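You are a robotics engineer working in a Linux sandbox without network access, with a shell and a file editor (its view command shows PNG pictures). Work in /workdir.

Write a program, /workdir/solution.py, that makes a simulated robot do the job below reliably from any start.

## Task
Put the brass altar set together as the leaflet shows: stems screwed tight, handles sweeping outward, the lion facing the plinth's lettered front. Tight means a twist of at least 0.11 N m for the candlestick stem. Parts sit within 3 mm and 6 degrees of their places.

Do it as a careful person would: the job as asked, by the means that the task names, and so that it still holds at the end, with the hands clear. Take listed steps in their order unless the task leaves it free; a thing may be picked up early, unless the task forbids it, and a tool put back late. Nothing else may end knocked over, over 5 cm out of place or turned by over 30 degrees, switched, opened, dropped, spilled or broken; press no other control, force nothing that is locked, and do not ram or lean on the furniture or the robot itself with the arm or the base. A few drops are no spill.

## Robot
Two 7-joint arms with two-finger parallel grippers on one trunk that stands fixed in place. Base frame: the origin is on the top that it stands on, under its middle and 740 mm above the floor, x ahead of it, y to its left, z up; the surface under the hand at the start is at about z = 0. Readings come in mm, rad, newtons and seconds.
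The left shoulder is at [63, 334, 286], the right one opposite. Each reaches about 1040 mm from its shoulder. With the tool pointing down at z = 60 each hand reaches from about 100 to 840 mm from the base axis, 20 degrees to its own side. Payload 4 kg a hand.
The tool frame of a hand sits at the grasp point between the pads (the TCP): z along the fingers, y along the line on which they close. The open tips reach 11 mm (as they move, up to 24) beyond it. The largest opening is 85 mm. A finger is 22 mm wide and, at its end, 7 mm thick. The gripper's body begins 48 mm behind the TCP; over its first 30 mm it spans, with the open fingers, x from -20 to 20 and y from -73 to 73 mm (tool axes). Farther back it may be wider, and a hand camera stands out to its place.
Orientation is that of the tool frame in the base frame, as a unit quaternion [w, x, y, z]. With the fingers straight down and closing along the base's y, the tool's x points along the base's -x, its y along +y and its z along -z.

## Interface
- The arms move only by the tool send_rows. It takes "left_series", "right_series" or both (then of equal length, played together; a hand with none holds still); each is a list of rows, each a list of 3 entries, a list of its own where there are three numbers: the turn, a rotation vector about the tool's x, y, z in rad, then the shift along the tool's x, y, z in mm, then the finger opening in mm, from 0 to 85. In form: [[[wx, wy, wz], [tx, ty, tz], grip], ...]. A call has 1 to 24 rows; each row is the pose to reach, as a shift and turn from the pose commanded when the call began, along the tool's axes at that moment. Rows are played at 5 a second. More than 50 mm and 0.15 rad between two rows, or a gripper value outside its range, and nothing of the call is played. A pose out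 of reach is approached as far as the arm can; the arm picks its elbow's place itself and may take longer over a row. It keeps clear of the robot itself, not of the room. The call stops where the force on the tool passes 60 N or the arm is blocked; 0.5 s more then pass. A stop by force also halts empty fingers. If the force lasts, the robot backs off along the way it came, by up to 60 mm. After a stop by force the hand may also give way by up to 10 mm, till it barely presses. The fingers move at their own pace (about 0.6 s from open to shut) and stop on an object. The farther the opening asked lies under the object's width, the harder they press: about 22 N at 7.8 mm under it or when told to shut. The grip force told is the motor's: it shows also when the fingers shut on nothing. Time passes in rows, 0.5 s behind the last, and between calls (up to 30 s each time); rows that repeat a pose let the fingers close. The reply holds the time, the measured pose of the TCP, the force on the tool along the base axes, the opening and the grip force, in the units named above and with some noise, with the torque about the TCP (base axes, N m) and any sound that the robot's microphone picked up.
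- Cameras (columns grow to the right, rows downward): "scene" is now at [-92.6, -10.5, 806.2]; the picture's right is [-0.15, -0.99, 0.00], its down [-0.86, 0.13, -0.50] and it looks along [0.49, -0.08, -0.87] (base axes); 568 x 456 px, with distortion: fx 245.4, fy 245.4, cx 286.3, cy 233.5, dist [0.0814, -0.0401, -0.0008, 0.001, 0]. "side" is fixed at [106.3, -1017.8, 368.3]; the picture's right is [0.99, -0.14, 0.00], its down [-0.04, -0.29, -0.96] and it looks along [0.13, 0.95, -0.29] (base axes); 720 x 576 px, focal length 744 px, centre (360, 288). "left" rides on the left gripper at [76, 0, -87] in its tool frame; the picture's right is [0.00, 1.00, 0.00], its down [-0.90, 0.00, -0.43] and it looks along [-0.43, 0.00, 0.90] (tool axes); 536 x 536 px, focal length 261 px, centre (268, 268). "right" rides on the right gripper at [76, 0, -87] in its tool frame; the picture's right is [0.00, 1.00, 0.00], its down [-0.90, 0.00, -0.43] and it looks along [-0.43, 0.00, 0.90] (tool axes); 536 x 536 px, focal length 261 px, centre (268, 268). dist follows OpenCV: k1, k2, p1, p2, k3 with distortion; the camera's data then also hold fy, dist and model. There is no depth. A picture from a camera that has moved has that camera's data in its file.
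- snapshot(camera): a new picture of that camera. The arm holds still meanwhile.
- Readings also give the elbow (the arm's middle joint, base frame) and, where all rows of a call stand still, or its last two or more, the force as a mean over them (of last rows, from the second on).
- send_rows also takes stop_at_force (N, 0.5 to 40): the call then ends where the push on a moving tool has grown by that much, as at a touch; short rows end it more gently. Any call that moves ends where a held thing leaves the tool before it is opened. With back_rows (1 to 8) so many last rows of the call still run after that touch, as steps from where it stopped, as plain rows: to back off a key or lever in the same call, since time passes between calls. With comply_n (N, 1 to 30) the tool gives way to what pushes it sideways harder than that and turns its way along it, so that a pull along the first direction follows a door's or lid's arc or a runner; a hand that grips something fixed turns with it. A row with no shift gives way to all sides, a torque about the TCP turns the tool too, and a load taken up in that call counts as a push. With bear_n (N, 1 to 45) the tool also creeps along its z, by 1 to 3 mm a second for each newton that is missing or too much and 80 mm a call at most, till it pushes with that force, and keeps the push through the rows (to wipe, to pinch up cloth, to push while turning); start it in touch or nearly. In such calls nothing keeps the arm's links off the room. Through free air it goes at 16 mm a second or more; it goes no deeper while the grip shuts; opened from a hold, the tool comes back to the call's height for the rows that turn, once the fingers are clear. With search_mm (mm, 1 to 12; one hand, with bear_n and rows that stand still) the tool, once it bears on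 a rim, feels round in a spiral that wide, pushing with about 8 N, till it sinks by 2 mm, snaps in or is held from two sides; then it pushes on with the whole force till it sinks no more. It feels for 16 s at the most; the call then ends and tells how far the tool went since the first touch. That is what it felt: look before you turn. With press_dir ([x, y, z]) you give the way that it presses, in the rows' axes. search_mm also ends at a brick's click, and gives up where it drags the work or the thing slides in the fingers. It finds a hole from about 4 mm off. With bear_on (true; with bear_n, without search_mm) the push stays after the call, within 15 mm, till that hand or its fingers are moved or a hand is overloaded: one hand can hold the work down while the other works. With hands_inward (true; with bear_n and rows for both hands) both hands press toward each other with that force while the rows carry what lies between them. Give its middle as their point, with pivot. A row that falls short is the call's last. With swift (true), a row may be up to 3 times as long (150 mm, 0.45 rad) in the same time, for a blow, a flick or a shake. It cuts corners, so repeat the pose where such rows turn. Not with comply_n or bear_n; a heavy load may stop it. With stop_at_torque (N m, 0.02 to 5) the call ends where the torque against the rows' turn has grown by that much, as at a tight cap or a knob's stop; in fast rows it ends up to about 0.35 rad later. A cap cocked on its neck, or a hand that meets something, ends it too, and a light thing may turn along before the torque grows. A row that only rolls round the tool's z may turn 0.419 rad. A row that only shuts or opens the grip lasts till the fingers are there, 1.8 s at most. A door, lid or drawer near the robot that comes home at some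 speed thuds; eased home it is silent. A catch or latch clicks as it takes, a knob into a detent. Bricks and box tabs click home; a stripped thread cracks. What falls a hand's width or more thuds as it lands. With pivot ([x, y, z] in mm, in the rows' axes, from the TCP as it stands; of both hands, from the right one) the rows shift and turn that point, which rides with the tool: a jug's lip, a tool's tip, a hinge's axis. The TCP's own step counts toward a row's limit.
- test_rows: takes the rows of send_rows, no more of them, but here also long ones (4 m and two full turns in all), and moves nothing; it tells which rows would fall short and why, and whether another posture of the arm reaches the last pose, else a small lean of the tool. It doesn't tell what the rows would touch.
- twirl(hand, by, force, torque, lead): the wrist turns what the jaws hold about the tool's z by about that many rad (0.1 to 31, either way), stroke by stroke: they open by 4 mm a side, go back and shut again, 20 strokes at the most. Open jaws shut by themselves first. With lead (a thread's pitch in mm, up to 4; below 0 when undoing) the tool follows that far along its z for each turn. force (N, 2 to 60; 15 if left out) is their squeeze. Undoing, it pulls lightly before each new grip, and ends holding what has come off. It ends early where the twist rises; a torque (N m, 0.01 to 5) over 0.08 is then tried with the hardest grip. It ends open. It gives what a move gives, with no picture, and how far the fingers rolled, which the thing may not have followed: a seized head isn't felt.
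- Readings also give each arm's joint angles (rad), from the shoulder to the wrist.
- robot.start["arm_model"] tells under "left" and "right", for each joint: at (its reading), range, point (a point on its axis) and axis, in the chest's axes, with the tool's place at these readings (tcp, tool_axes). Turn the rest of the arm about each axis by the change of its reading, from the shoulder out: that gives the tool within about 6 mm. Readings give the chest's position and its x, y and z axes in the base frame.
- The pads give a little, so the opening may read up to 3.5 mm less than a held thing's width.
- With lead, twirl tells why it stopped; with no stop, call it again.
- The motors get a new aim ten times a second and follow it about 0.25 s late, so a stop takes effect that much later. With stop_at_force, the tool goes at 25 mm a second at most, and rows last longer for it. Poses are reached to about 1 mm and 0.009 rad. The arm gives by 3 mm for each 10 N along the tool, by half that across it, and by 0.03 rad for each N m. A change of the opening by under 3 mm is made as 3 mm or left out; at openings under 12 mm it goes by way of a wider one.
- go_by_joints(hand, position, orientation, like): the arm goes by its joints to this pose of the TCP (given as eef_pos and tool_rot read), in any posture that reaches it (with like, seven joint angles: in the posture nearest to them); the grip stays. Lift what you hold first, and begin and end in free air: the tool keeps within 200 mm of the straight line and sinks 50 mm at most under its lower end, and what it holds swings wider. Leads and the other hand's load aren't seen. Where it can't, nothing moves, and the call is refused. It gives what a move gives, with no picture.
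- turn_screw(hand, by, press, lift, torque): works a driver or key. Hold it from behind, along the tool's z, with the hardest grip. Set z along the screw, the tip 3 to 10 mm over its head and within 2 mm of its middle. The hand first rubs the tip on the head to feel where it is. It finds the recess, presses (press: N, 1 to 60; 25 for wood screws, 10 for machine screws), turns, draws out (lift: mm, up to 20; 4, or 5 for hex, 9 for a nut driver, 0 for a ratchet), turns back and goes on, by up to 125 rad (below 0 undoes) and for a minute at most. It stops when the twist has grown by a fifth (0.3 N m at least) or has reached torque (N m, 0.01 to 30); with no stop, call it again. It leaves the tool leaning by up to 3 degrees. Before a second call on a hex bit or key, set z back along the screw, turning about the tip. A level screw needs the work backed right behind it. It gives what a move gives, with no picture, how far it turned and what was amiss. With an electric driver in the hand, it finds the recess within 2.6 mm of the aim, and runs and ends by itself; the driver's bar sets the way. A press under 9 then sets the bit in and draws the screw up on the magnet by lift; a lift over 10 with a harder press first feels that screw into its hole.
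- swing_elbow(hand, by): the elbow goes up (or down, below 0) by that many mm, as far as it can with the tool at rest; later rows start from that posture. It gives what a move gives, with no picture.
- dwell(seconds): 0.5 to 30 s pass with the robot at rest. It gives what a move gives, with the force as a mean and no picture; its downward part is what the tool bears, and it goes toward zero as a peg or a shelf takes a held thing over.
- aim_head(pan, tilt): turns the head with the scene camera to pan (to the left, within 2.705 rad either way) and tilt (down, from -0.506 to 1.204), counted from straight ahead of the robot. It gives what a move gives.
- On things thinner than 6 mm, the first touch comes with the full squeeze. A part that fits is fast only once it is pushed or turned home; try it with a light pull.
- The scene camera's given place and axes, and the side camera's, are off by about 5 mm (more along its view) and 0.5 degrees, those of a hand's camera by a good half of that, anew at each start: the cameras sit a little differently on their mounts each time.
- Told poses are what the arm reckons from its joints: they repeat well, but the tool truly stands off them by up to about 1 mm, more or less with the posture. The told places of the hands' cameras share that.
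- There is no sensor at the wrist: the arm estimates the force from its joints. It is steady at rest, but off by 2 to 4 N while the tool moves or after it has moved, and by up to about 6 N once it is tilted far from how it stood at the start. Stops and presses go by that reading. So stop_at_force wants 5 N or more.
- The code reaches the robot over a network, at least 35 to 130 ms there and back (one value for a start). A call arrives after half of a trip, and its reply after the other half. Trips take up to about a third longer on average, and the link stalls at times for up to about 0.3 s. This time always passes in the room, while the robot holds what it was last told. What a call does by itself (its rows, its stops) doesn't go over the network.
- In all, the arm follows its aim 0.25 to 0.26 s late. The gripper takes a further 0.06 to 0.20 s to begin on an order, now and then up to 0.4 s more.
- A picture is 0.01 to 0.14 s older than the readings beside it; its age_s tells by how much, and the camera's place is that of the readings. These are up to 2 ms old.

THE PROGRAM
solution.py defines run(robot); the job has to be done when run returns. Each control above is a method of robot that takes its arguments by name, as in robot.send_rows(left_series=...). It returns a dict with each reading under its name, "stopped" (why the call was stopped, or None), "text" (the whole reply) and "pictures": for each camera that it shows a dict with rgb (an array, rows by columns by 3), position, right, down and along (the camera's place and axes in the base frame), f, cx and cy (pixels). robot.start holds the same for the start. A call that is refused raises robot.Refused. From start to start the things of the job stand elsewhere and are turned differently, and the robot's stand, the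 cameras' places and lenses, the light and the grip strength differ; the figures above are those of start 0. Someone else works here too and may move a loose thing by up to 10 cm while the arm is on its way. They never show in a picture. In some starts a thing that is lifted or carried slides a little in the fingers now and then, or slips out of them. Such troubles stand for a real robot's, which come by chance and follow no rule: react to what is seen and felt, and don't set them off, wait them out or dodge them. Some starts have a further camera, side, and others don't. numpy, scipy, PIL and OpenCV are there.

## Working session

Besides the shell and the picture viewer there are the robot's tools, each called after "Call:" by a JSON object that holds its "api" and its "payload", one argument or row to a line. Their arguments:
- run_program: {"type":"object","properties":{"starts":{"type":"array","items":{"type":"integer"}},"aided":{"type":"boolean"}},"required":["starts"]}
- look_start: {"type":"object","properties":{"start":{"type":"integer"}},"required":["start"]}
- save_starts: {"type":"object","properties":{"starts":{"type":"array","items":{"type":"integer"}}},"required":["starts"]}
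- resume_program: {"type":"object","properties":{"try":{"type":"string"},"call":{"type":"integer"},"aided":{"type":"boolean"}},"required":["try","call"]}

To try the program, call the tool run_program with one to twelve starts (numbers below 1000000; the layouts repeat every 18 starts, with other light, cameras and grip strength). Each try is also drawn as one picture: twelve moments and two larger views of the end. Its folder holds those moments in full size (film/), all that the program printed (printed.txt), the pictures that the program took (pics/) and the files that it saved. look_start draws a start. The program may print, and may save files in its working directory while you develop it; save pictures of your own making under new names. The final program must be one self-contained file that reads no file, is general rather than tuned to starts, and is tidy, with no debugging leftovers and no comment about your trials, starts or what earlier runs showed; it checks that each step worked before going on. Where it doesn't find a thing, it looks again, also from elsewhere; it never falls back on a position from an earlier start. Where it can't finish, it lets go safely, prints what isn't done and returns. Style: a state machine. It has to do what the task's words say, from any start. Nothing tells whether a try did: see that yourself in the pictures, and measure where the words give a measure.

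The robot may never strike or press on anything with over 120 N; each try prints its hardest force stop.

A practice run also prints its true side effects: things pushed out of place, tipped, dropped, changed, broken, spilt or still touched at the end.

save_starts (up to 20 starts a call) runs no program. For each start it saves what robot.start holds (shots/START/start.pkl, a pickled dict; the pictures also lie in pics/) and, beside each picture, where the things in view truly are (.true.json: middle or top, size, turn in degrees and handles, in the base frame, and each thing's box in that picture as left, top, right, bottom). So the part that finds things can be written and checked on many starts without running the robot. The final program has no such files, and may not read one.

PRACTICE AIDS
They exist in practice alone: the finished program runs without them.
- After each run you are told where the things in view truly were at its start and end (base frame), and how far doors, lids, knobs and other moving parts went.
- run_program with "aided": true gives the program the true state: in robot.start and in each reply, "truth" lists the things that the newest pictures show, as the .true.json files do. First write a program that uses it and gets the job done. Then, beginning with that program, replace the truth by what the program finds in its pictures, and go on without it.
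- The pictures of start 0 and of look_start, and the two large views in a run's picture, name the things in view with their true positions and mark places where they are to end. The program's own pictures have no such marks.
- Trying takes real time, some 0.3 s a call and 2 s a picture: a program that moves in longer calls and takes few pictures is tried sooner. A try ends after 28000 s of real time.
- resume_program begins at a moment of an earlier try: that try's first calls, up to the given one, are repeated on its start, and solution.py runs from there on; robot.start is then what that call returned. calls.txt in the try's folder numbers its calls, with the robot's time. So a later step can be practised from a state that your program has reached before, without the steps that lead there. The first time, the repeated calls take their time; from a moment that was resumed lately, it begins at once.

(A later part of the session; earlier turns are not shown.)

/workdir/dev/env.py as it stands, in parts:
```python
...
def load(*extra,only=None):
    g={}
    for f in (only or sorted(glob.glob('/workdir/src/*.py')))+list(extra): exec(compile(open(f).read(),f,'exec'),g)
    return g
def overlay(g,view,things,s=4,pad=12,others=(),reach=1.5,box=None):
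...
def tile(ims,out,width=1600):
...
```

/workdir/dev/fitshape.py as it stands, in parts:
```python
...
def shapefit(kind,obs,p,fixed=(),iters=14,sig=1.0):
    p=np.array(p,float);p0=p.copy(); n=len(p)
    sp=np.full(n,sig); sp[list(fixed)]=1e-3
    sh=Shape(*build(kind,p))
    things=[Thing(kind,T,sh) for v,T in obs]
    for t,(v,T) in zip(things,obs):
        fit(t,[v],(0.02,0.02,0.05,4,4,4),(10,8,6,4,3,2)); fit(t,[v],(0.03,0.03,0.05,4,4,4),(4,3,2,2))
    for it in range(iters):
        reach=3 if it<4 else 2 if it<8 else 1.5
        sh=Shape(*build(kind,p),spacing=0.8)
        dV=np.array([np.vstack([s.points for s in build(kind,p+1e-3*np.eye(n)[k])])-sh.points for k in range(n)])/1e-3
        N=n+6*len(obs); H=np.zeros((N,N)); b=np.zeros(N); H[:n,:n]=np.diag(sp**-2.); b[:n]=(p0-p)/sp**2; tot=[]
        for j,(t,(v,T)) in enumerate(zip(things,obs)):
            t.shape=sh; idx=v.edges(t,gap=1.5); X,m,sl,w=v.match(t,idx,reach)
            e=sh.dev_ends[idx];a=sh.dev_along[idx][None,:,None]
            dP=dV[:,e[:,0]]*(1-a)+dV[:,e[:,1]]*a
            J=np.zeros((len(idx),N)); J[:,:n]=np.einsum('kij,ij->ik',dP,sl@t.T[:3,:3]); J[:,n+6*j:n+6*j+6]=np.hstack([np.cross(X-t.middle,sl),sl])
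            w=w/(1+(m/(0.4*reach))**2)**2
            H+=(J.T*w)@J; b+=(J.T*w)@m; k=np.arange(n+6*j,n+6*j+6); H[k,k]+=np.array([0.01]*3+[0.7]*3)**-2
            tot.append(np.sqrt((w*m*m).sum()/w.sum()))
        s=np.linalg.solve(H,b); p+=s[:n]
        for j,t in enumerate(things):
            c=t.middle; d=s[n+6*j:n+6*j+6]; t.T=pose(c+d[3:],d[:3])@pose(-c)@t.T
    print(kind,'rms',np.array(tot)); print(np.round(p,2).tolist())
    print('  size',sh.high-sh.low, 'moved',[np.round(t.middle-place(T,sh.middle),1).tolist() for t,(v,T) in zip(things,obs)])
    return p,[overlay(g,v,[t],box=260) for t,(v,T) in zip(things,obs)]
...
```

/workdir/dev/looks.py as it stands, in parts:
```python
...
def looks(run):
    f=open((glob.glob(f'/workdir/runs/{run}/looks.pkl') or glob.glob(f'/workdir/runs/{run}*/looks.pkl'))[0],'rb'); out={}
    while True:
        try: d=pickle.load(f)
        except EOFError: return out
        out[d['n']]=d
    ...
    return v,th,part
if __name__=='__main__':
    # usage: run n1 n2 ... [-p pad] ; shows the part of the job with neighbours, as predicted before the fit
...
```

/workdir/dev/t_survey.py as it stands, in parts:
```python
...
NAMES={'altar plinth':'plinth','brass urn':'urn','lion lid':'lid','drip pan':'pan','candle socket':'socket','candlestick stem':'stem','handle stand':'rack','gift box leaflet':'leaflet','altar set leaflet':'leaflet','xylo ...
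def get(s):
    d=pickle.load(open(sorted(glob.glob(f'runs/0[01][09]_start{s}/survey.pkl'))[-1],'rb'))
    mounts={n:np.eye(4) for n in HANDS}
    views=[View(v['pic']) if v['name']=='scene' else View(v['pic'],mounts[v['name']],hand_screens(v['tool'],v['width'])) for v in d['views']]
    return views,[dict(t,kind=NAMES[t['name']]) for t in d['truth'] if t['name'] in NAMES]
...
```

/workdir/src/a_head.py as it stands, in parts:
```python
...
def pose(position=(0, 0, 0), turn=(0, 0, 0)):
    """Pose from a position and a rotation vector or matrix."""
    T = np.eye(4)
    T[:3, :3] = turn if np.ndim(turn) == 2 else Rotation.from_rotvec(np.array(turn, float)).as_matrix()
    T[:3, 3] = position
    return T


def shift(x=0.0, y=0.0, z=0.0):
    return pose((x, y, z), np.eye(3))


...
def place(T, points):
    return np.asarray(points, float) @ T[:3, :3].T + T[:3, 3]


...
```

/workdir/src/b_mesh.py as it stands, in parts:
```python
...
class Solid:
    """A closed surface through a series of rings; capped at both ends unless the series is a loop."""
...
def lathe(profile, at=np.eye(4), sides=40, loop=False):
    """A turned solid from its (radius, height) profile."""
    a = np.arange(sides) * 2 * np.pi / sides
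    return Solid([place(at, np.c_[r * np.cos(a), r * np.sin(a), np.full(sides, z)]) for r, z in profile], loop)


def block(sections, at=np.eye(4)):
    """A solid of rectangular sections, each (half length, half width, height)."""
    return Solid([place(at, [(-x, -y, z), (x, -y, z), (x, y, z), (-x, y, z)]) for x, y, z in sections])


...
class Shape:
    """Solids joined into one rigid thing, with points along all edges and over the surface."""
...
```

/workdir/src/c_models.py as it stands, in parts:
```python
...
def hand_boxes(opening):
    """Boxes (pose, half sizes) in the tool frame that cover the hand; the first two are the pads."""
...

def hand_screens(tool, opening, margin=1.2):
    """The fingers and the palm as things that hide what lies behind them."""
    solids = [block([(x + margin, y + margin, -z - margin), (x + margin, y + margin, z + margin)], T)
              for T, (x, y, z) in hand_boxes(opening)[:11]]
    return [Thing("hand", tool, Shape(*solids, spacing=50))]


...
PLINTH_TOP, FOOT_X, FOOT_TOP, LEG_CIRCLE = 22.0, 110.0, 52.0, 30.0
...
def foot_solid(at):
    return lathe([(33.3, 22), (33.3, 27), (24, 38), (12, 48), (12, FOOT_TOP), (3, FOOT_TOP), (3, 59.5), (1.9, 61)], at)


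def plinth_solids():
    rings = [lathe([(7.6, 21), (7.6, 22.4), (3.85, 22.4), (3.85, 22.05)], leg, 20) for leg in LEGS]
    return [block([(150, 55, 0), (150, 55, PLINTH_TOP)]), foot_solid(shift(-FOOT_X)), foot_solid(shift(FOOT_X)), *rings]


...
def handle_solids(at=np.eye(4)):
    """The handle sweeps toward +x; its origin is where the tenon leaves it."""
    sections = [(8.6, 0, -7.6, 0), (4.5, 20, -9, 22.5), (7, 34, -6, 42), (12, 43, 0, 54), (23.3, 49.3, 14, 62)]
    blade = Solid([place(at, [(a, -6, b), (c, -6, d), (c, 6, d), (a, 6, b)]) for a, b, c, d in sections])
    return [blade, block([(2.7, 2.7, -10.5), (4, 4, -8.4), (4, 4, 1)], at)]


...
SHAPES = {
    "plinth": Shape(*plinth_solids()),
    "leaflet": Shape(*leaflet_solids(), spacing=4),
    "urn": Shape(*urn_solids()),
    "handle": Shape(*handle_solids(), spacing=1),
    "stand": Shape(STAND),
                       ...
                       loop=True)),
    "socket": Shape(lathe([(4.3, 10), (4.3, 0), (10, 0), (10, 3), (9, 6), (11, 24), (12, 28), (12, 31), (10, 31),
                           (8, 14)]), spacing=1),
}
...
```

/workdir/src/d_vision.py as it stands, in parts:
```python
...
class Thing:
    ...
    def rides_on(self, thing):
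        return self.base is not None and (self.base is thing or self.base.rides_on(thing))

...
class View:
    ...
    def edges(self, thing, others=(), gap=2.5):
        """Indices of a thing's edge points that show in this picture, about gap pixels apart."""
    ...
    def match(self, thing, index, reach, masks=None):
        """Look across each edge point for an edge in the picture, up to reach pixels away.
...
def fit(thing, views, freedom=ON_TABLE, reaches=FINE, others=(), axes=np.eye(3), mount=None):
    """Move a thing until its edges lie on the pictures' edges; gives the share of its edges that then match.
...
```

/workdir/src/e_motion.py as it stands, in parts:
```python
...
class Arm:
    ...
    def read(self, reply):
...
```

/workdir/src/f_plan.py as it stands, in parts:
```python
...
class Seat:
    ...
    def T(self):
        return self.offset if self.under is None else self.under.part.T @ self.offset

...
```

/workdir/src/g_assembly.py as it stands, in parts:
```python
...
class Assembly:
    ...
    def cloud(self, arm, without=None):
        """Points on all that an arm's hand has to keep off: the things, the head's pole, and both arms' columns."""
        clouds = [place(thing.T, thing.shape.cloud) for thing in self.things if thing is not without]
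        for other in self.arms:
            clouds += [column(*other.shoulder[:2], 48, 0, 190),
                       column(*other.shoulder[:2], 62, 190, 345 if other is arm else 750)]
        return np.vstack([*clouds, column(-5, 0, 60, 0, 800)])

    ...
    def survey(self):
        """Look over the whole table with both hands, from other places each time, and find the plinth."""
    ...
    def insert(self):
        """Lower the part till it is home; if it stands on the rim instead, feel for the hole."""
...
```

```bash
cd /workdir && cat > dev/fit2.py <<'E'
from dev.looks import *
B=load('/workdir/dev/shapes1.py'); P=B['P']; build=B['build']
def shapefit(kind,obs,p,fixed=(),iters=14,sig=1.0,box=260):
    # obs: (view, thing, others)
    p=np.array(p,float);p0=p.copy(); n=len(p)
    sp=np.full(n,sig); sp[list(fixed)]=1e-3
    sh=Shape(*build(kind,p))
    for v,t,o in obs:
        t.shape=sh; fit(t,[v],(0.003,0.003,0.02,2,2,0.5),(5,3,2,2),[x for x in o if not x.rides_on(t)])
    moved=np.zeros((len(obs),6)); S=np.array([0.004,0.004,0.02,2,2,0.5])
    for it in range(iters):
        reach=3 if it<4 else 2 if it<8 else 1.5
        sh=Shape(*build(kind,p),spacing=0.8)
        dV=np.array([np.vstack([s.points for s in build(kind,p+1e-3*np.eye(n)[k])])-sh.points for k in range(n)])/1e-3
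        N=n+6*len(obs); H=np.zeros((N,N)); b=np.zeros(N); H[:n,:n]=np.diag(sp**-2.); b[:n]=(p0-p)/sp**2; tot=[]; sharesum=[]
        for j,(v,t,o) in enumerate(obs):
            t.shape=sh; idx=v.edges(t,o,gap=1.5); k=np.arange(n+6*j,n+6*j+6); H[k,k]+=S**-2; b[k]-=moved[j]/S**2
            if len(idx)<10: continue
            X,m,sl,w=v.match(t,idx,reach)
            e=sh.dev_ends[idx];a=sh.dev_along[idx][None,:,None]
            dP=dV[:,e[:,0]]*(1-a)+dV[:,e[:,1]]*a
            J=np.zeros((len(idx),N)); J[:,:n]=np.einsum('kij,ij->ik',dP,sl@t.T[:3,:3]); J[:,k]=np.hstack([np.cross(X-t.middle,sl),sl])
            sharesum.append(np.mean((abs(m)<0.8)*np.minimum(1,2*w)))
            w=w/(1+(m/(0.4*reach))**2)**2*0.3
            H+=(J.T*w)@J; b+=(J.T*w)@m
            tot.append(np.sqrt((w*m*m).sum()/w.sum()))
        s=np.linalg.solve(H,b); p+=s[:n]; moved+=s[n:].reshape(-1,6)
        for j,(v,t,o) in enumerate(obs):
            c=t.middle; d=s[n+6*j:n+6*j+6]; t.T=pose(c+d[3:],d[:3])@pose(-c)@t.T
    print(kind,'rms %.2f'%np.mean(tot),'share %.2f'%np.mean(sharesum),np.array(sharesum)); print(np.round(p,2).tolist()); print(np.round(np.sqrt(np.diag(np.linalg.inv(H))[:n]),2).tolist())
    print('  size',sh.high-sh.low,'z moved',moved[:,5])
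    return p,[overlay(g,v,[t],others=o,box=box,s=8) for v,t,o in obs]
def gather(kind,spec):
    obs=[]
    for run,ns in spec:
        L=looks(run)
        for n in ns:
            v,th,part=mk(L[n]); al=[t for t in th if t.kind!='leaflet']+([part] if part and part not in th else [])
            t=part if part is not None and part.kind==kind else next(t for t in th if t.kind==kind)
            obs.append((v,t,[o for o in al if o is not t]))
    return obs
if __name__=='__main__':
    kind=sys.argv[1]
    p,ims=shapefit(kind,gather(kind,B['SPEC'][kind]),P[kind],B['FIX'][kind],box=int(sys.argv[2]) if len(sys.argv)>2 else 260)
    tile(ims,'v/a.png',1640)
E
cat > dev/shapes1.py <<'E'
P=dict(
 socket=[10,3.5,8.5,7,10.8,14,11.2,27,12,29.5,31,10.6,8.5,14],
 plinth=[150,55,22,110, 32.5,27,24,38,12,48,12,52, 3,59.5,1.9,61, 30,7.6,3.85,0.4],
 handle=[6, 8.6,-7.6, 4.5,20,-9,22.5, 7,34,-6,42, 12,43,0,54, 23.3,49.3,14,62, 4,2.7,-10.5,-8.4],
)
FIX=dict(socket=(10,),plinth=(0,2),handle=())
SPEC=dict(socket=[('015_start2',[79,80,81,82,83,84,85,86,87,88,89,90,91,92,93,95,96])],
 plinth=[('015_start2',[7,8,9,10,11,12,13,14,51,52,59,60,53,54,61,62]),('015_start1',[7,8,9,10,11,12,13,14])],
 handle=[('015_start2',[23,24,25,26,27,28,29,30,31,32,33,34,35,36,37,38]),('015_start1',[23,24,25,26,27,28,29,30])])
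def build(kind,p):
    p=list(p)
    if kind=='socket':
        return [lathe([(4.3,10),(4.3,0),(p[0],0),(p[0],p[1]),(p[2],p[3]),(p[4],p[5]),(p[6],p[7]),(p[8],p[9]),(p[8],p[10]),(p[11],p[10]),(p[12],p[13])])]
    if kind=='plinth':
        S=[block([(p[0],p[1],0),(p[0],p[1],p[2])])]
        for s in (-1,1): S.append(lathe([(p[4],p[2]),(p[4],p[5]),(p[6],p[7]),(p[8],p[9]),(p[10],p[11]),(p[12],p[11]),(p[12],p[13]),(p[14],p[15])],shift(s*p[3])))
        for a in (-90,30,150):
            a=np.radians(a)
            S.append(lathe([(p[17],p[2]-1),(p[17],p[2]+p[19]),(p[18],p[2]+p[19]),(p[18],p[2]+0.05)],shift(p[16]*np.cos(a),p[16]*np.sin(a)),20))
        return S
    if kind=='handle':
        h=p[0]; sec=[(p[1],0,p[2],0)]+[tuple(p[i:i+4]) for i in (3,7,11,15)]
        return [Solid([[(a,-h,b),(c,-h,d),(c,h,d),(a,h,b)] for a,b,c,d in sec]),block([(p[20],p[20],p[21]),(p[19],p[19],p[22]),(p[19],p[19],1)])]
E
time python3 -m dev.fit2 socket
```

```text
socket rms 0.22 share 0.79 [0.81 0.86 0.8  0.69 0.9  0.89 0.65 0.76 0.73 0.75 0.82 0.75 0.79 0.71 0.71 0.87 0.89]
[10.36, 3.4, 9.45, 6.75, 11.36, 13.6, 11.22, 27.02, 11.85, 29.78, 31.0, 11.79, 9.39, 14.71]
[0.08, 0.9, 0.43, 0.97, 0.16, 0.76, 0.29, 0.98, 0.05, 0.93, 0.0, 0.23, 0.3, 0.55]
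  size [23.71 23.71 31.  ] z moved [ 0.03 -0.02 -0.05  0.04 -0.05  0.06  0.02  0.01 -0.   -0.01  0.03 -0.02 -0.    0.07  0.    0.02 -0.01]
real	0m2.108s
user	0m3.167s
sys	0m0.192s
```

View /workdir/v/a.png

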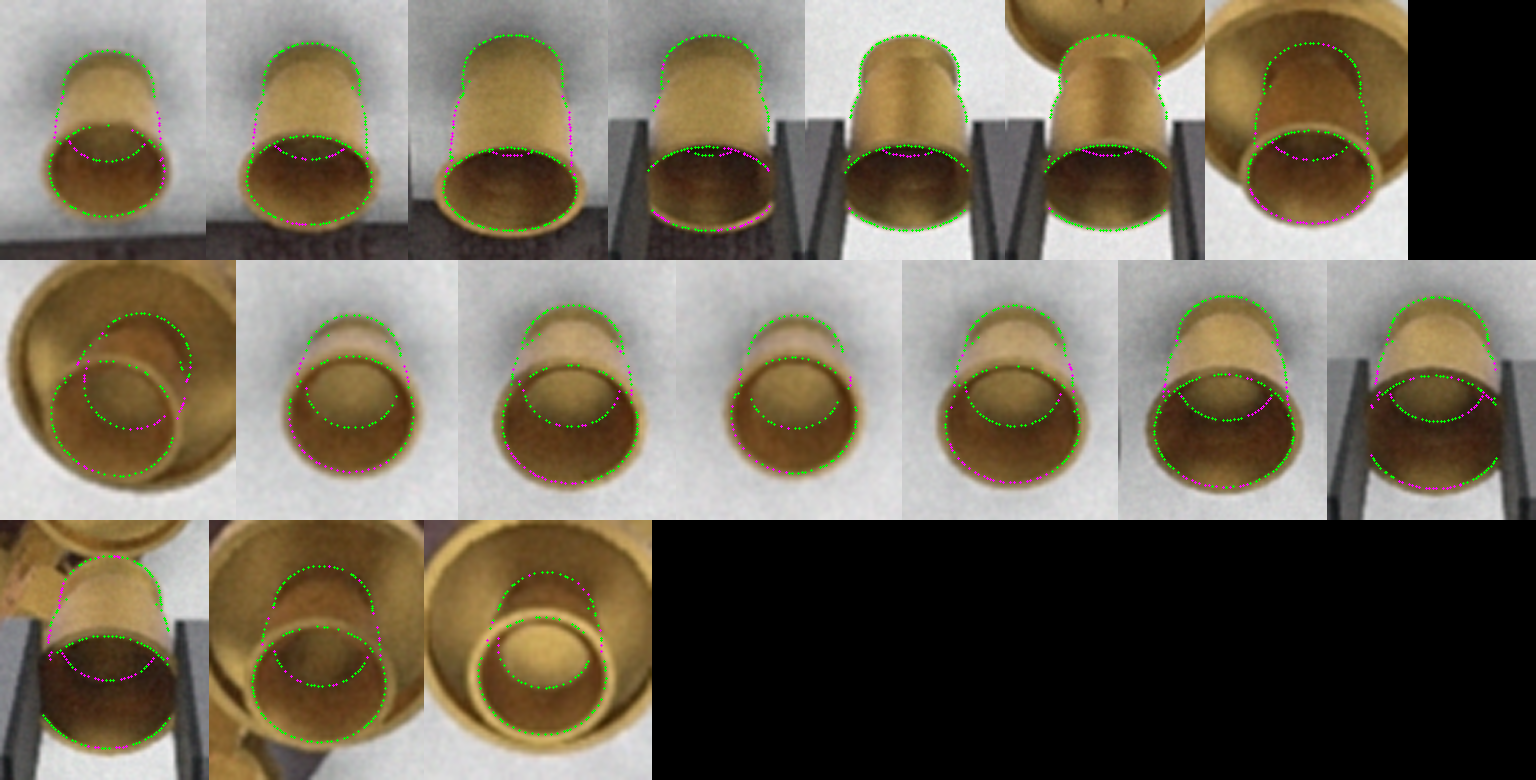

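```bash
cd /workdir && grep -n "load" runs/015_start2/printed.txt | tail -6 | cut -c1-60; sed -i 's/ socket=\[10,3.5.*/ socket=[10.3,3.4,9,6.8,11.3,13.6,11.6,27,13.3,30,31,11.8,9.4,14.7],/' dev/shapes1.py && python3 -m dev.fit2 socket
```

```text
178:   #82 load 0.60 w 24.0 moved [-0.22  0.04 -0.03] [-0.1 
181:   #83 load 0.54 w 24.0 moved [0.14 0.03 0.12] [ 0.1 -0.
183:   #84 load 0.42 w 24.0 moved [0.09 0.07 0.02] [ 0.   0.
202:   #92 load 0.54 w 24.0 moved [ 0.08  0.08 -0.04] [-0.  
205:   #93 load 0.45 w 24.0 moved [ 0.14  0.03 -0.01] [-0.1 
207:   #94 load 0.48 w 24.0 moved [ 0.06 -0.01  0.  ] [-0.  
socket rms 0.22 share 0.78 [0.6  0.84 0.82 0.86 0.71 0.72 0.76 0.72 0.65 0.84 0.63 0.83 0.88 0.81 0.8  0.84 0.93]
[10.33, 3.32, 9.53, 6.66, 11.33, 13.33, 11.28, 27.18, 13.42, 30.85, 31.0, 11.81, 9.35, 14.97]
[0.08, 0.9, 0.41, 0.97, 0.16, 0.77, 0.33, 0.86, 0.06, 0.34, 0.0, 0.05, 0.3, 0.54]
  size [26.83 26.83 31.  ] z moved [ 0.01  0.07  0.05 -0.24  0.02  0.16 -0.04  0.03 -0.03 -0.04 -0.03 -0.06 -0.08  0.01  0.06  0.09  0.04]
```

View /workdir/v/a.png

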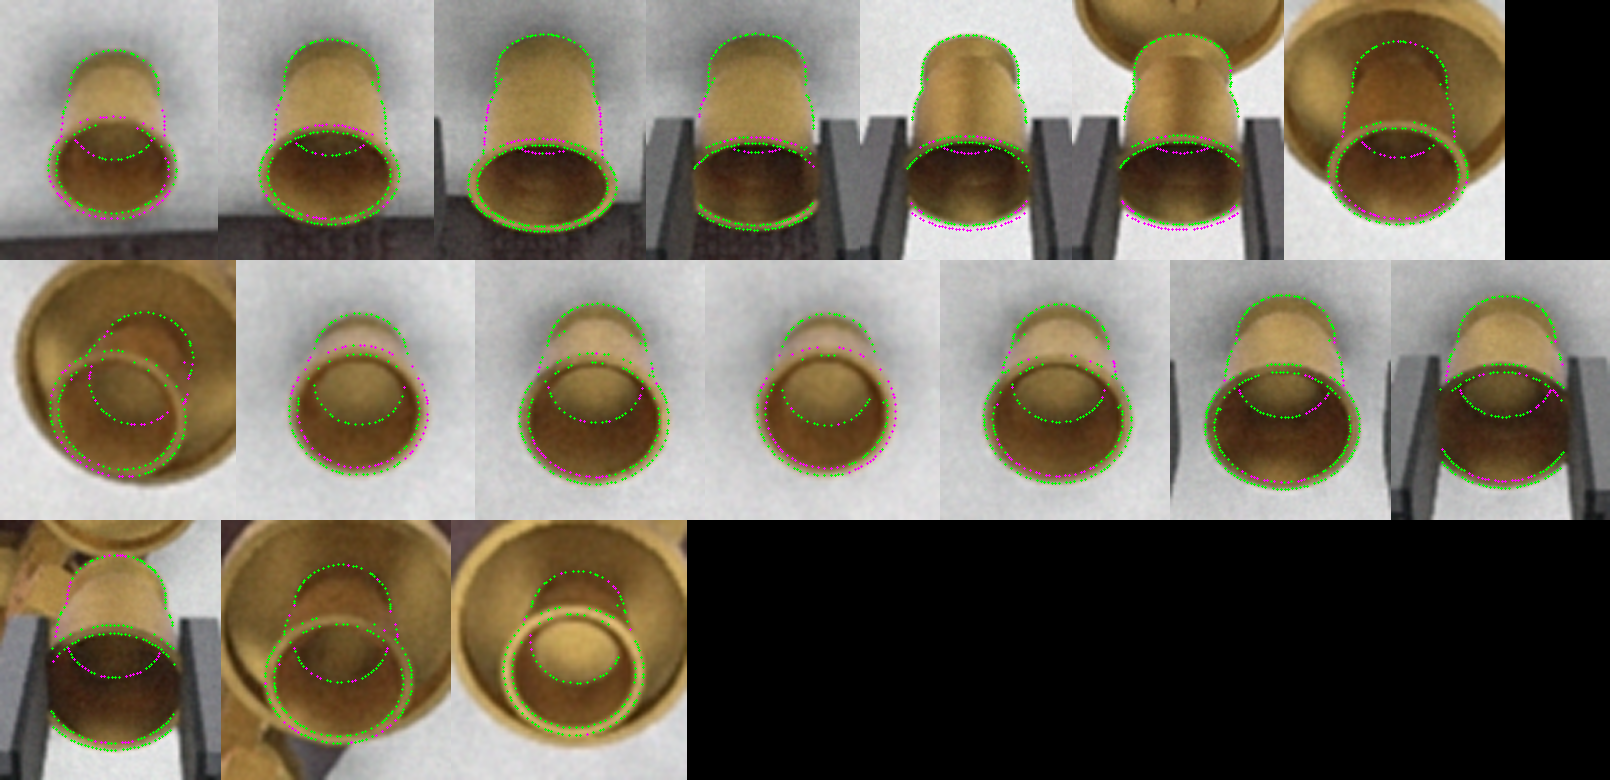

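```bash
cd /workdir && python3 -m dev.fit2 plinth 200; python3 -m dev.fit2 handle 260 && cp v/a.png v/b.png; python3 -m dev.looks 015_start2 51 52 59 60 53 54 67 68 -p 70 -b 400
```

```text
plinth rms 0.21 share 0.85 [0.3  0.88 0.95 0.58 0.38 0.96 0.9  0.64 0.94 0.96 0.93 0.93 0.9  0.93 0.83 0.95 0.93 0.87 0.95 0.88 0.9  0.96 0.91 0.96]
[150.0, 54.93, 22.0, 110.24, 32.06, 26.68, 25.18, 38.14, 11.77, 48.27, 12.02, 52.52, 2.85, 59.48, 1.81, 61.3, 30.05, 7.57, 3.66, 0.58]
[0.0, 0.03, 0.0, 0.05, 0.04, 0.2, 0.48, 0.68, 0.14, 0.32, 0.05, 0.15, 0.11, 0.59, 0.16, 0.45, 0.07, 0.07, 0.07, 0.24]
  size [300.   109.87  61.29] z moved [-0.2  -0.09 -0.13 -0.37 -0.05  0.39  0.8   0.78 -0.13 -0.27  0.02  0.36  0.02 -0.23  0.12  0.19  0.44  0.29  0.49  0.22  0.76  0.24  0.07  0.73]
handle rms 0.25 share 0.83 [0.81 0.79 0.93 0.82 0.71 0.81 0.84 0.77 0.79 0.86 0.77 0.89 0.96 0.92 0.74 0.72 0.91 0.83 0.89 0.92 0.96 0.92 0.67 0.61]
[5.76, 8.4, -7.42, 4.28, 19.99, -9.37, 22.54, 6.78, 34.04, -5.91, 41.76, 11.97, 43.16, 0.28, 54.53, 23.79, 48.12, 14.31, 61.94, 4.0, 2.7, -10.5, -8.37]
[0.04, 0.32, 0.4, 0.71, 0.99, 0.41, 0.95, 0.71, 0.97, 0.52, 0.89, 0.83, 0.81, 0.51, 0.52, 0.29, 0.41, 0.23, 0.28, 0.55, 1.0, 1.0, 0.9]
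  size [33.15 11.53 72.44] z moved [-0.03 -0.04 -0.08 -0.03  0.06  0.01 -0.04 -0.02  0.01 -0.05  0.04  0.03  0.11  0.14 -0.03 -0.02 -0.02 -0.05  0.11 -0.07 -0.03 -0.    0.03 -0.  ]
```

View /workdir/v/b.png

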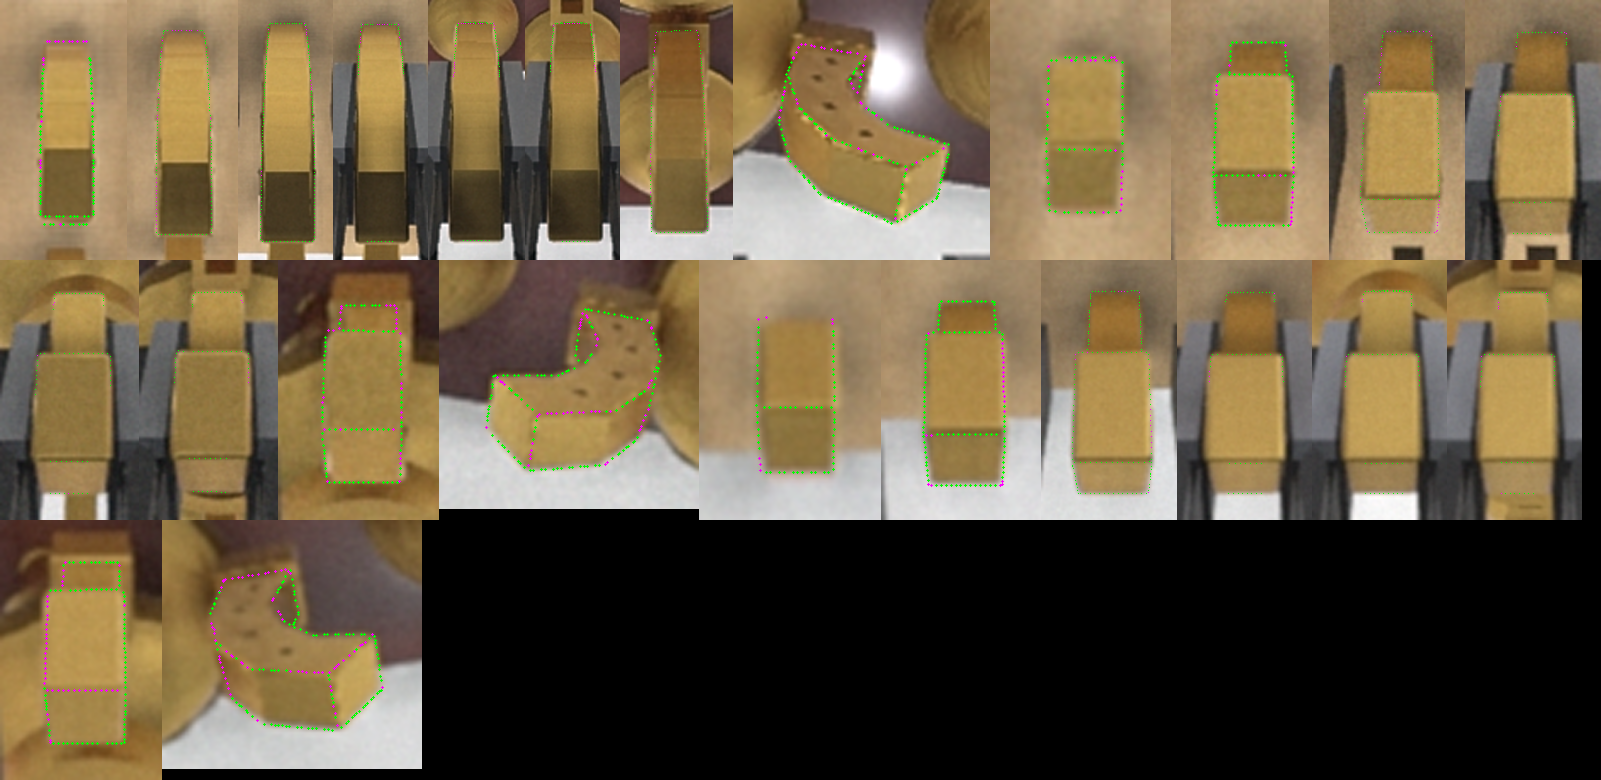

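View /workdir/v/a.png

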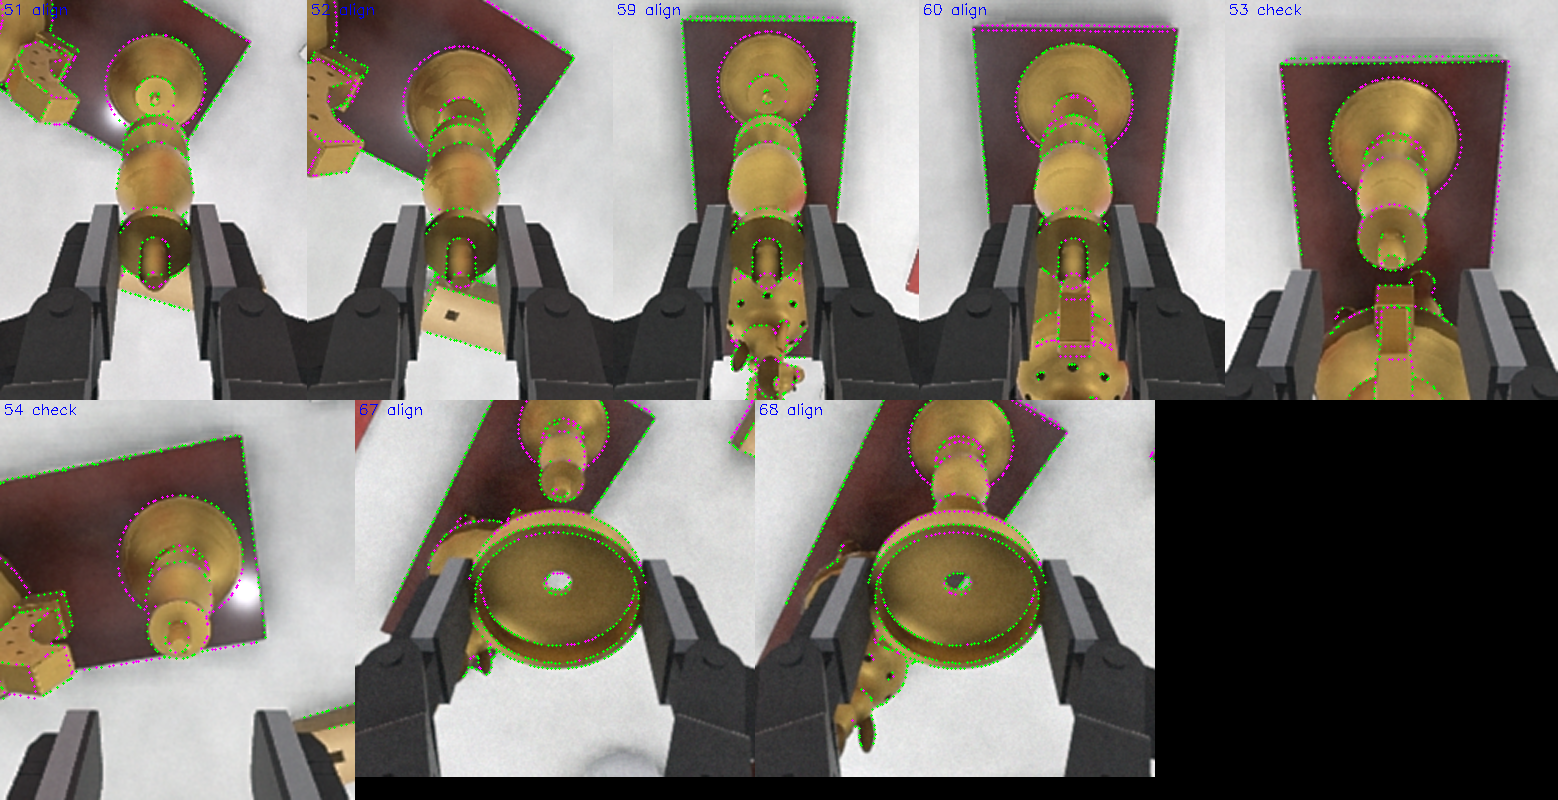

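```bash
cd /workdir && cp -r src src_015 && python3 - <<'E'
import re
def sub(f,a,b,n=1):
    s=open(f).read(); assert s.count(a)>=1,(f,a); open(f,'w').write(s.replace(a,b,n))
f='src/c_models.py'
sub(f,"lathe([(33.3, 22), (33.3, 27), (24, 38), (12, 48), (12, FOOT_TOP), (3, FOOT_TOP), (3, 59.5), (1.9, 61)], at)",
      "lathe([(32, 22), (32, 26.7), (25, 38), (12, 48), (12, FOOT_TOP), (2.9, FOOT_TOP), (2.9, 59.5), (1.8, 61)], at)")
sub(f,"[(7.6, 21), (7.6, 22.4), (3.85, 22.4), (3.85, 22.05)]","[(7.6, 21), (7.6, 22.5), (3.7, 22.5), (3.7, 22.05)]")
sub(f,"""    sections = [(8.6, 0, -7.6, 0), (4.5, 20, -9, 22.5), (7, 34, -6, 42), (12, 43, 0, 54), (23.3, 49.3, 14, 62)]
    blade = Solid([place(at, [(a, -6, b), (c, -6, d), (c, 6, d), (a, 6, b)]) for a, b, c, d in sections])""",
"""    sections = [(8.4, 0, -7.5, 0), (4.3, 20, -9.3, 22.5), (6.8, 34, -6, 41.8), (12, 43.1, 0.2, 54.4), (23.7, 48.4, 14.2, 61.9)]
    blade = Solid([place(at, [(a, -5.9, b), (c, -5.9, d), (c, 5.9, d), (a, 5.9, b)]) for a, b, c, d in sections])""")
sub(f,"""    "socket": Shape(lathe([(4.3, 10), (4.3, 0), (10, 0), (10, 3), (9, 6), (11, 24), (12, 28), (12, 31), (10, 31),
                           (8, 14)]), spacing=1),""",
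"""    "socket": Shape(lathe([(4.3, 10), (4.3, 0), (10.3, 0), (10.3, 3.3), (9.5, 6.7), (11.3, 13.3), (11.3, 27.2), (13.4, 30.6),
                           (13.4, 31), (11.8, 31), (9.4, 15)]), spacing=1),""")
sub(f,"""    "leaflet": Shape""","""    "feet": Shape(*plinth_solids()[1:], spacing=4),
    "leaflet": Shape""")
sub(f,'''def hand_screens(tool, opening, margin=1.2):
    """The fingers and the palm as things that hide what lies behind them."""
    solids = [block([(x + margin, y + margin, -z - margin), (x + margin, y + margin, z + margin)], T)
              for T, (x, y, z) in hand_boxes(opening)[:11]]''','''def hand_screens(tool, opening, margin=1.2):
    """The fingers and the palm as things that hide what lies behind them; a little larger, but not between the pads."""
    solids = [block([(x + margin, y + margin, -z - margin), (x + margin, y + margin, z + margin)], T)
              for T, (x, y, z) in hand_boxes(opening + 2.5 * margin)[:11]]''')
E
python3 - <<'E'
import sys; sys.path.insert(0,'/workdir')
from dev.world import *
from scipy.spatial import ConvexHull
for kind in ['urn','lid','handle','socket','stem','pan']:
    sh=SHAPES[kind]; c=sh.cloud.mean(0)
    if kind!='urn':
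        tet=np.linalg.det(sh.corners); c=(sh.corners.sum(1)/4*tet[:,None]).sum(0)/tet.sum()
    print(kind,'com',c)
    h=lambda d:(sh.points@d).max()-c@d
    for roll in (np.arange(12)*30 if kind in('urn','lid') else (0,180) if kind=='handle' else (0,)):
        t=np.radians(np.arange(0,181,2.)); r=np.radians(roll)
        H=np.array([h(np.array([np.sin(a)*np.cos(r),np.sin(a)*np.sin(r),-np.cos(a)])) for a in t])
        m=[i for i in range(len(t)) if H[i]<=H[max(0,i-3):i+4].min()]
        print('  ',roll,[(int(round(np.degrees(t[i]))),round(float(H[i]),1)) for i in m])
E
```

```text
urn com [ 0.04 -0.06 59.47]
   0 [(0, 59.5), (64, 52.1), (144, 49.7), (180, 42.5)]
   30 [(0, 59.5), (72, 51.5), (142, 49.5), (180, 42.5)]
   60 [(0, 59.5), (80, 41.7), (90, 41.7), (114, 41.5), (180, 42.5)]
   90 [(0, 59.5), (68, 40.2), (90, 41.8), (114, 41.6), (180, 42.5)]
   120 [(0, 59.5), (80, 41.8), (90, 41.7), (114, 41.6), (180, 42.5)]
   150 [(0, 59.5), (72, 51.6), (142, 49.5), (180, 42.5)]
   180 [(0, 59.5), (64, 52.2), (144, 49.7), (180, 42.5)]
   210 [(0, 59.5), (60, 46.3), (142, 49.5), (180, 42.5)]
   240 [(0, 59.5), (80, 41.7), (90, 41.6), (114, 41.5), (180, 42.5)]
   270 [(0, 59.5), (90, 41.6), (114, 41.5), (180, 42.5)]
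   300 [(0, 59.5), (80, 41.6), (90, 41.6), (114, 41.4), (180, 42.5)]
   330 [(0, 59.5), (60, 46.2), (142, 49.5), (180, 42.5)]
lid com [-0.   -0.14 17.53]
   0 [(0, 17.5), (110, 22.5), (180, 45.8)]
   30 [(0, 17.5), (112, 21.5), (180, 45.8)]
   60 [(0, 17.5), (106, 23.3)]
   90 [(0, 17.5), (104, 24.2)]
   120 [(0, 17.5), (106, 23.3)]
   150 [(0, 17.5), (112, 21.5), (180, 45.8)]
   180 [(0, 17.5), (110, 22.5), (180, 45.8)]
   210 [(0, 17.5), (108, 22.5), (180, 45.8)]
   240 [(0, 17.5), (106, 23.0), (180, 45.8)]
   270 [(0, 17.5), (104, 23.6), (180, 45.8)]
   300 [(0, 17.5), (106, 23.0), (180, 45.8)]
   330 [(0, 17.5), (108, 22.5), (180, 45.8)]
handle com [ 2.65 -0.   29.42]
   0 [(72, 14.6), (180, 32.5)]
   180 [(0, 39.9), (100, 10.7)]
socket com [ 0.    0.   10.82]
   0 [(0, 10.8), (84, 11.4), (180, 20.2)]
stem com [-0.   -0.   34.17]
   0 [(0, 34.2), (92, 13.8)]
pan com [0.   0.   5.26]
   0 [(0, 5.3), (180, 7.3)]
```

```bash
cd /workdir && cat dev/t_survey.py dev/t_plan.py; python3 - <<'E'
import sys; sys.path.insert(0,'/workdir')
from dev.world import *
# other jobs' things near the work area
for s in range(18):
    fs=sorted(glob.glob(f'runs/009_start{s}/survey.pkl')+glob.glob(f'runs/01[0-2]_start{s}/survey.pkl'))
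    tr=[t for f in glob.glob(f'shots/{s}/pics/*.true.json') for t in json.load(open(f))['things']]
    if fs: tr+=pickle.load(open(fs[-1],'rb'))['truth']
    o={(t['name'][:22],tuple(t['centre'][:2])) for t in tr if t['name'] not in NAMES and t['centre'][0]<520 and abs(t['centre'][1])<660}
    P=np.array([t['centre'][:2] for t in tr if NAMES.get(t['name']) not in (None,'leaflet')])
    print(s,P.min(0),P.max(0),sorted(o)[:4])
E
```

```text
import sys,time,glob,pickle
from dev.env import *
g=load(); globals().update({k:v for k,v in g.items() if not k.startswith('__')})
NAMES={'altar plinth':'plinth','brass urn':'urn','lion lid':'lid','drip pan':'pan','candle socket':'socket','candlestick stem':'stem','handle stand':'rack','gift box leaflet':'leaflet','altar set leaflet':'leaflet','xylophone leaflet':'leaflet'}
def get(s):
    d=pickle.load(open(sorted(glob.glob(f'runs/0[01][09]_start{s}/survey.pkl'))[-1],'rb'))
    mounts={n:np.eye(4) for n in HANDS}
    views=[View(v['pic']) if v['name']=='scene' else View(v['pic'],mounts[v['name']],hand_screens(v['tool'],v['width'])) for v in d['views']]
    return views,[dict(t,kind=NAMES[t['name']]) for t in d['truth'] if t['name'] in NAMES]
def report(things,truth):
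    out=[];left=list(truth)
    for t in things:
        c=min(truth,key=lambda u:norm(np.array(u['centre'][:2])-t.middle[:2]))
        e=norm(np.array(c['centre'][:2])-(t.T[:2,3] if t.kind=='leaflet' else t.middle[:2]))
        dy=np.degrees(wrap((yaw_of(t.T) if lean_of(t.T)<1 else np.arctan2(t.T[1,2],t.T[0,2]))-np.radians(c['yaw'])))
        if t.kind in ROUND and lean_of(t.T)<1: dy=0
        ok=(c['kind']==t.kind) and e<(25 if t.kind=='leaflet' else 8) and abs(dy)<8 and abs(np.degrees(lean_of(t.T))-c['tilt'])<10
        if ok and c in left: left.remove(c)
        out.append(('' if ok else '!!BAD ')+f"{t.kind}{'' if ok else t.middle.round()} {e:.0f}/{dy:.0f} {getattr(t,'score',0):.2f}")
    print('  '+'; '.join(out)); 
    if left: print('  !!MISSED',[(u['kind'],u['centre']) for u in left])
WANT=('urn','rack','lid','stem','pan','socket','stem','pan','socket')
def calib(views,truth):
    c=[t for t in truth if t['kind']=='plinth'][0]
    p=Thing('plinth',pose([*c['centre'][:2],0],(0,0,np.radians(c['yaw']))))
    for vs in (views[1:4],views[4:]): fit(p,vs,(1e-4,1e-4,0.005,.3,.3,.1),COARSE,mount=vs[0].mount)
if __name__=='__main__':
  for s in map(int,sys.argv[1:]):
    views,truth=get(s); t0=time.time()
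    calib(views,truth); T=detect_plinth(views[1:]); t1=time.time(); p=None if T is None else Thing('plinth',T)
    found=detect(views[1:],WANT,[p] if p else [])
    print(s,'t %.1f %.1f'%(t1-t0,time.time()-t1)); report(([p] if p else [])+found,[t for t in truth if t['kind']!='leaflet'])
    for r in found:
        if r.kind=='rack': detect_handles(Thing('stand',r.T),views[1:],[])
    fit(Thing('plinth',T),views[:1],FIXED,COARSE,mount=views[0].mount)
    if s<0: report(detect_leaflets(views[0]),[t for t in truth if t['kind']=='leaflet'])
from dev.world import *
t0=time.time(); print({k:len(grasps(k)) for k in HOLDS},time.time()-t0)
for s in map(int,sys.argv[1:]):
    things=true_things(s); arms=[Arm(Fake(s),n) for n in HANDS]
    def cloud_for(arm,part=None):
        cl=[place(t.T,t.shape.cloud) for t in things if t is not part]+[column(-5,0,60,0,800)]
        for a in arms: cl+=[column(*a.shoulder[:2],48,0,190),column(*a.shoulder[:2],62,190,345 if a is arm else 750)]
        return np.vstack(cl)
    base=Seat('plinth',part=[t for t in things if t.kind=='plinth'][0]); seats=altar_seats(base); line=[]; t0=time.time()
    for seat in seats:
        for attempt in range(4):
            parts=[t for t in things if t.kind==seat.kind and not any(q.part is t for q in seats)]
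            opn=[q for q in seats if q.kind==seat.kind and not q.part]; C=collections.Counter()
            jobs=[j for j in (best_job(arms,p,opn,cloud_for,C) for p in parts) if j[1]]
            job=max(jobs,key=lambda j:j[0])[1] if jobs else None
            if job is None:
                for rest,part in itertools.product(RESTS[seat.kind],parts):
                    job=best_job(arms,part,table_seats(part,rest,arms,cloud_for(arms[0],part)),cloud_for,C)[1]
                    if job: break
            if job is None: line.append(f'!!{seat.kind} NONE{[p.middle.round() for p in parts]}'); opn[0].part=parts[0]; parts[0].T=opn[0].T; break
            held=inverse(job.grip); cl=cloud_for(job.arm,job.part)
            c,(st,T)=best_landing(job.arm,job.grasp,held,landings(job.arm,held,job.seats),cl)
            P=job.part.T@job.grip
            line.append(f"{seat.kind[:3]}{'' if st.under else '>T%d'%np.degrees(lean_of(T))} {job.arm.name[0]} l{np.pi-lean_of(P):.1f} c{effort(job.arm,P)+tightness(job.arm,job.grasp,P,cl):.1f}/{c:.1f}"+(f' d{job.grasp.cost:.1f}' if job.grasp.cost else ''))
            job.part.T=T
            if st.under: st.part=job.part; break
    print(s,'%.0fs'%(time.time()-t0),'; '.join(line),flush=True)
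0 [ 114. -515.] [384. 387.] []
1 [ 201. -325.] [386. 592.] []
2 [ 195. -264.] [422. 541.] []
3 [ 108. -438.] [342. 375.] [('red gift box lid flap', (480.0, -50.0))]
4 [ 135. -512.] [482. 216.] []
5 [ 135. -427.] [370. 276.] []
6 [ 164. -509.] [438. 352.] []
7 [ 148. -477.] [371. 326.] []
8 [ 153. -505.] [485. 350.] []
9 [ 181. -405.] [484. 379.] []
10 [ 156. -563.] [462. 366.] []
11 [ 116. -197.] [410. 523.] [('orange banded bamboo t', (335.0, -627.0)), ('teal banded bamboo tub', (335.0, -579.0))]
12 [ 108. -596.] [459.  57.] []
13 [ 134. -215.] [381. 570.] [('orange banded bamboo t', (335.0, -627.0)), ('teal banded bamboo tub', (335.0, -579.0))]
14 [ 110. -580.] [420. 169.] []
15 [ 139. -137.] [465. 664.] [('orange banded bamboo t', (335.0, -627.0)), ('teal banded bamboo tub', (335.0, -579.0))]
16 [  37. -413.] [410. 422.] [('red gift box lid flap', (480.0, 50.0))]
17 [ 183. -170.] [373. 565.] [('orange banded bamboo t', (335.0, -627.0)), ('teal banded bamboo tub', (335.0, -579.0))]
```

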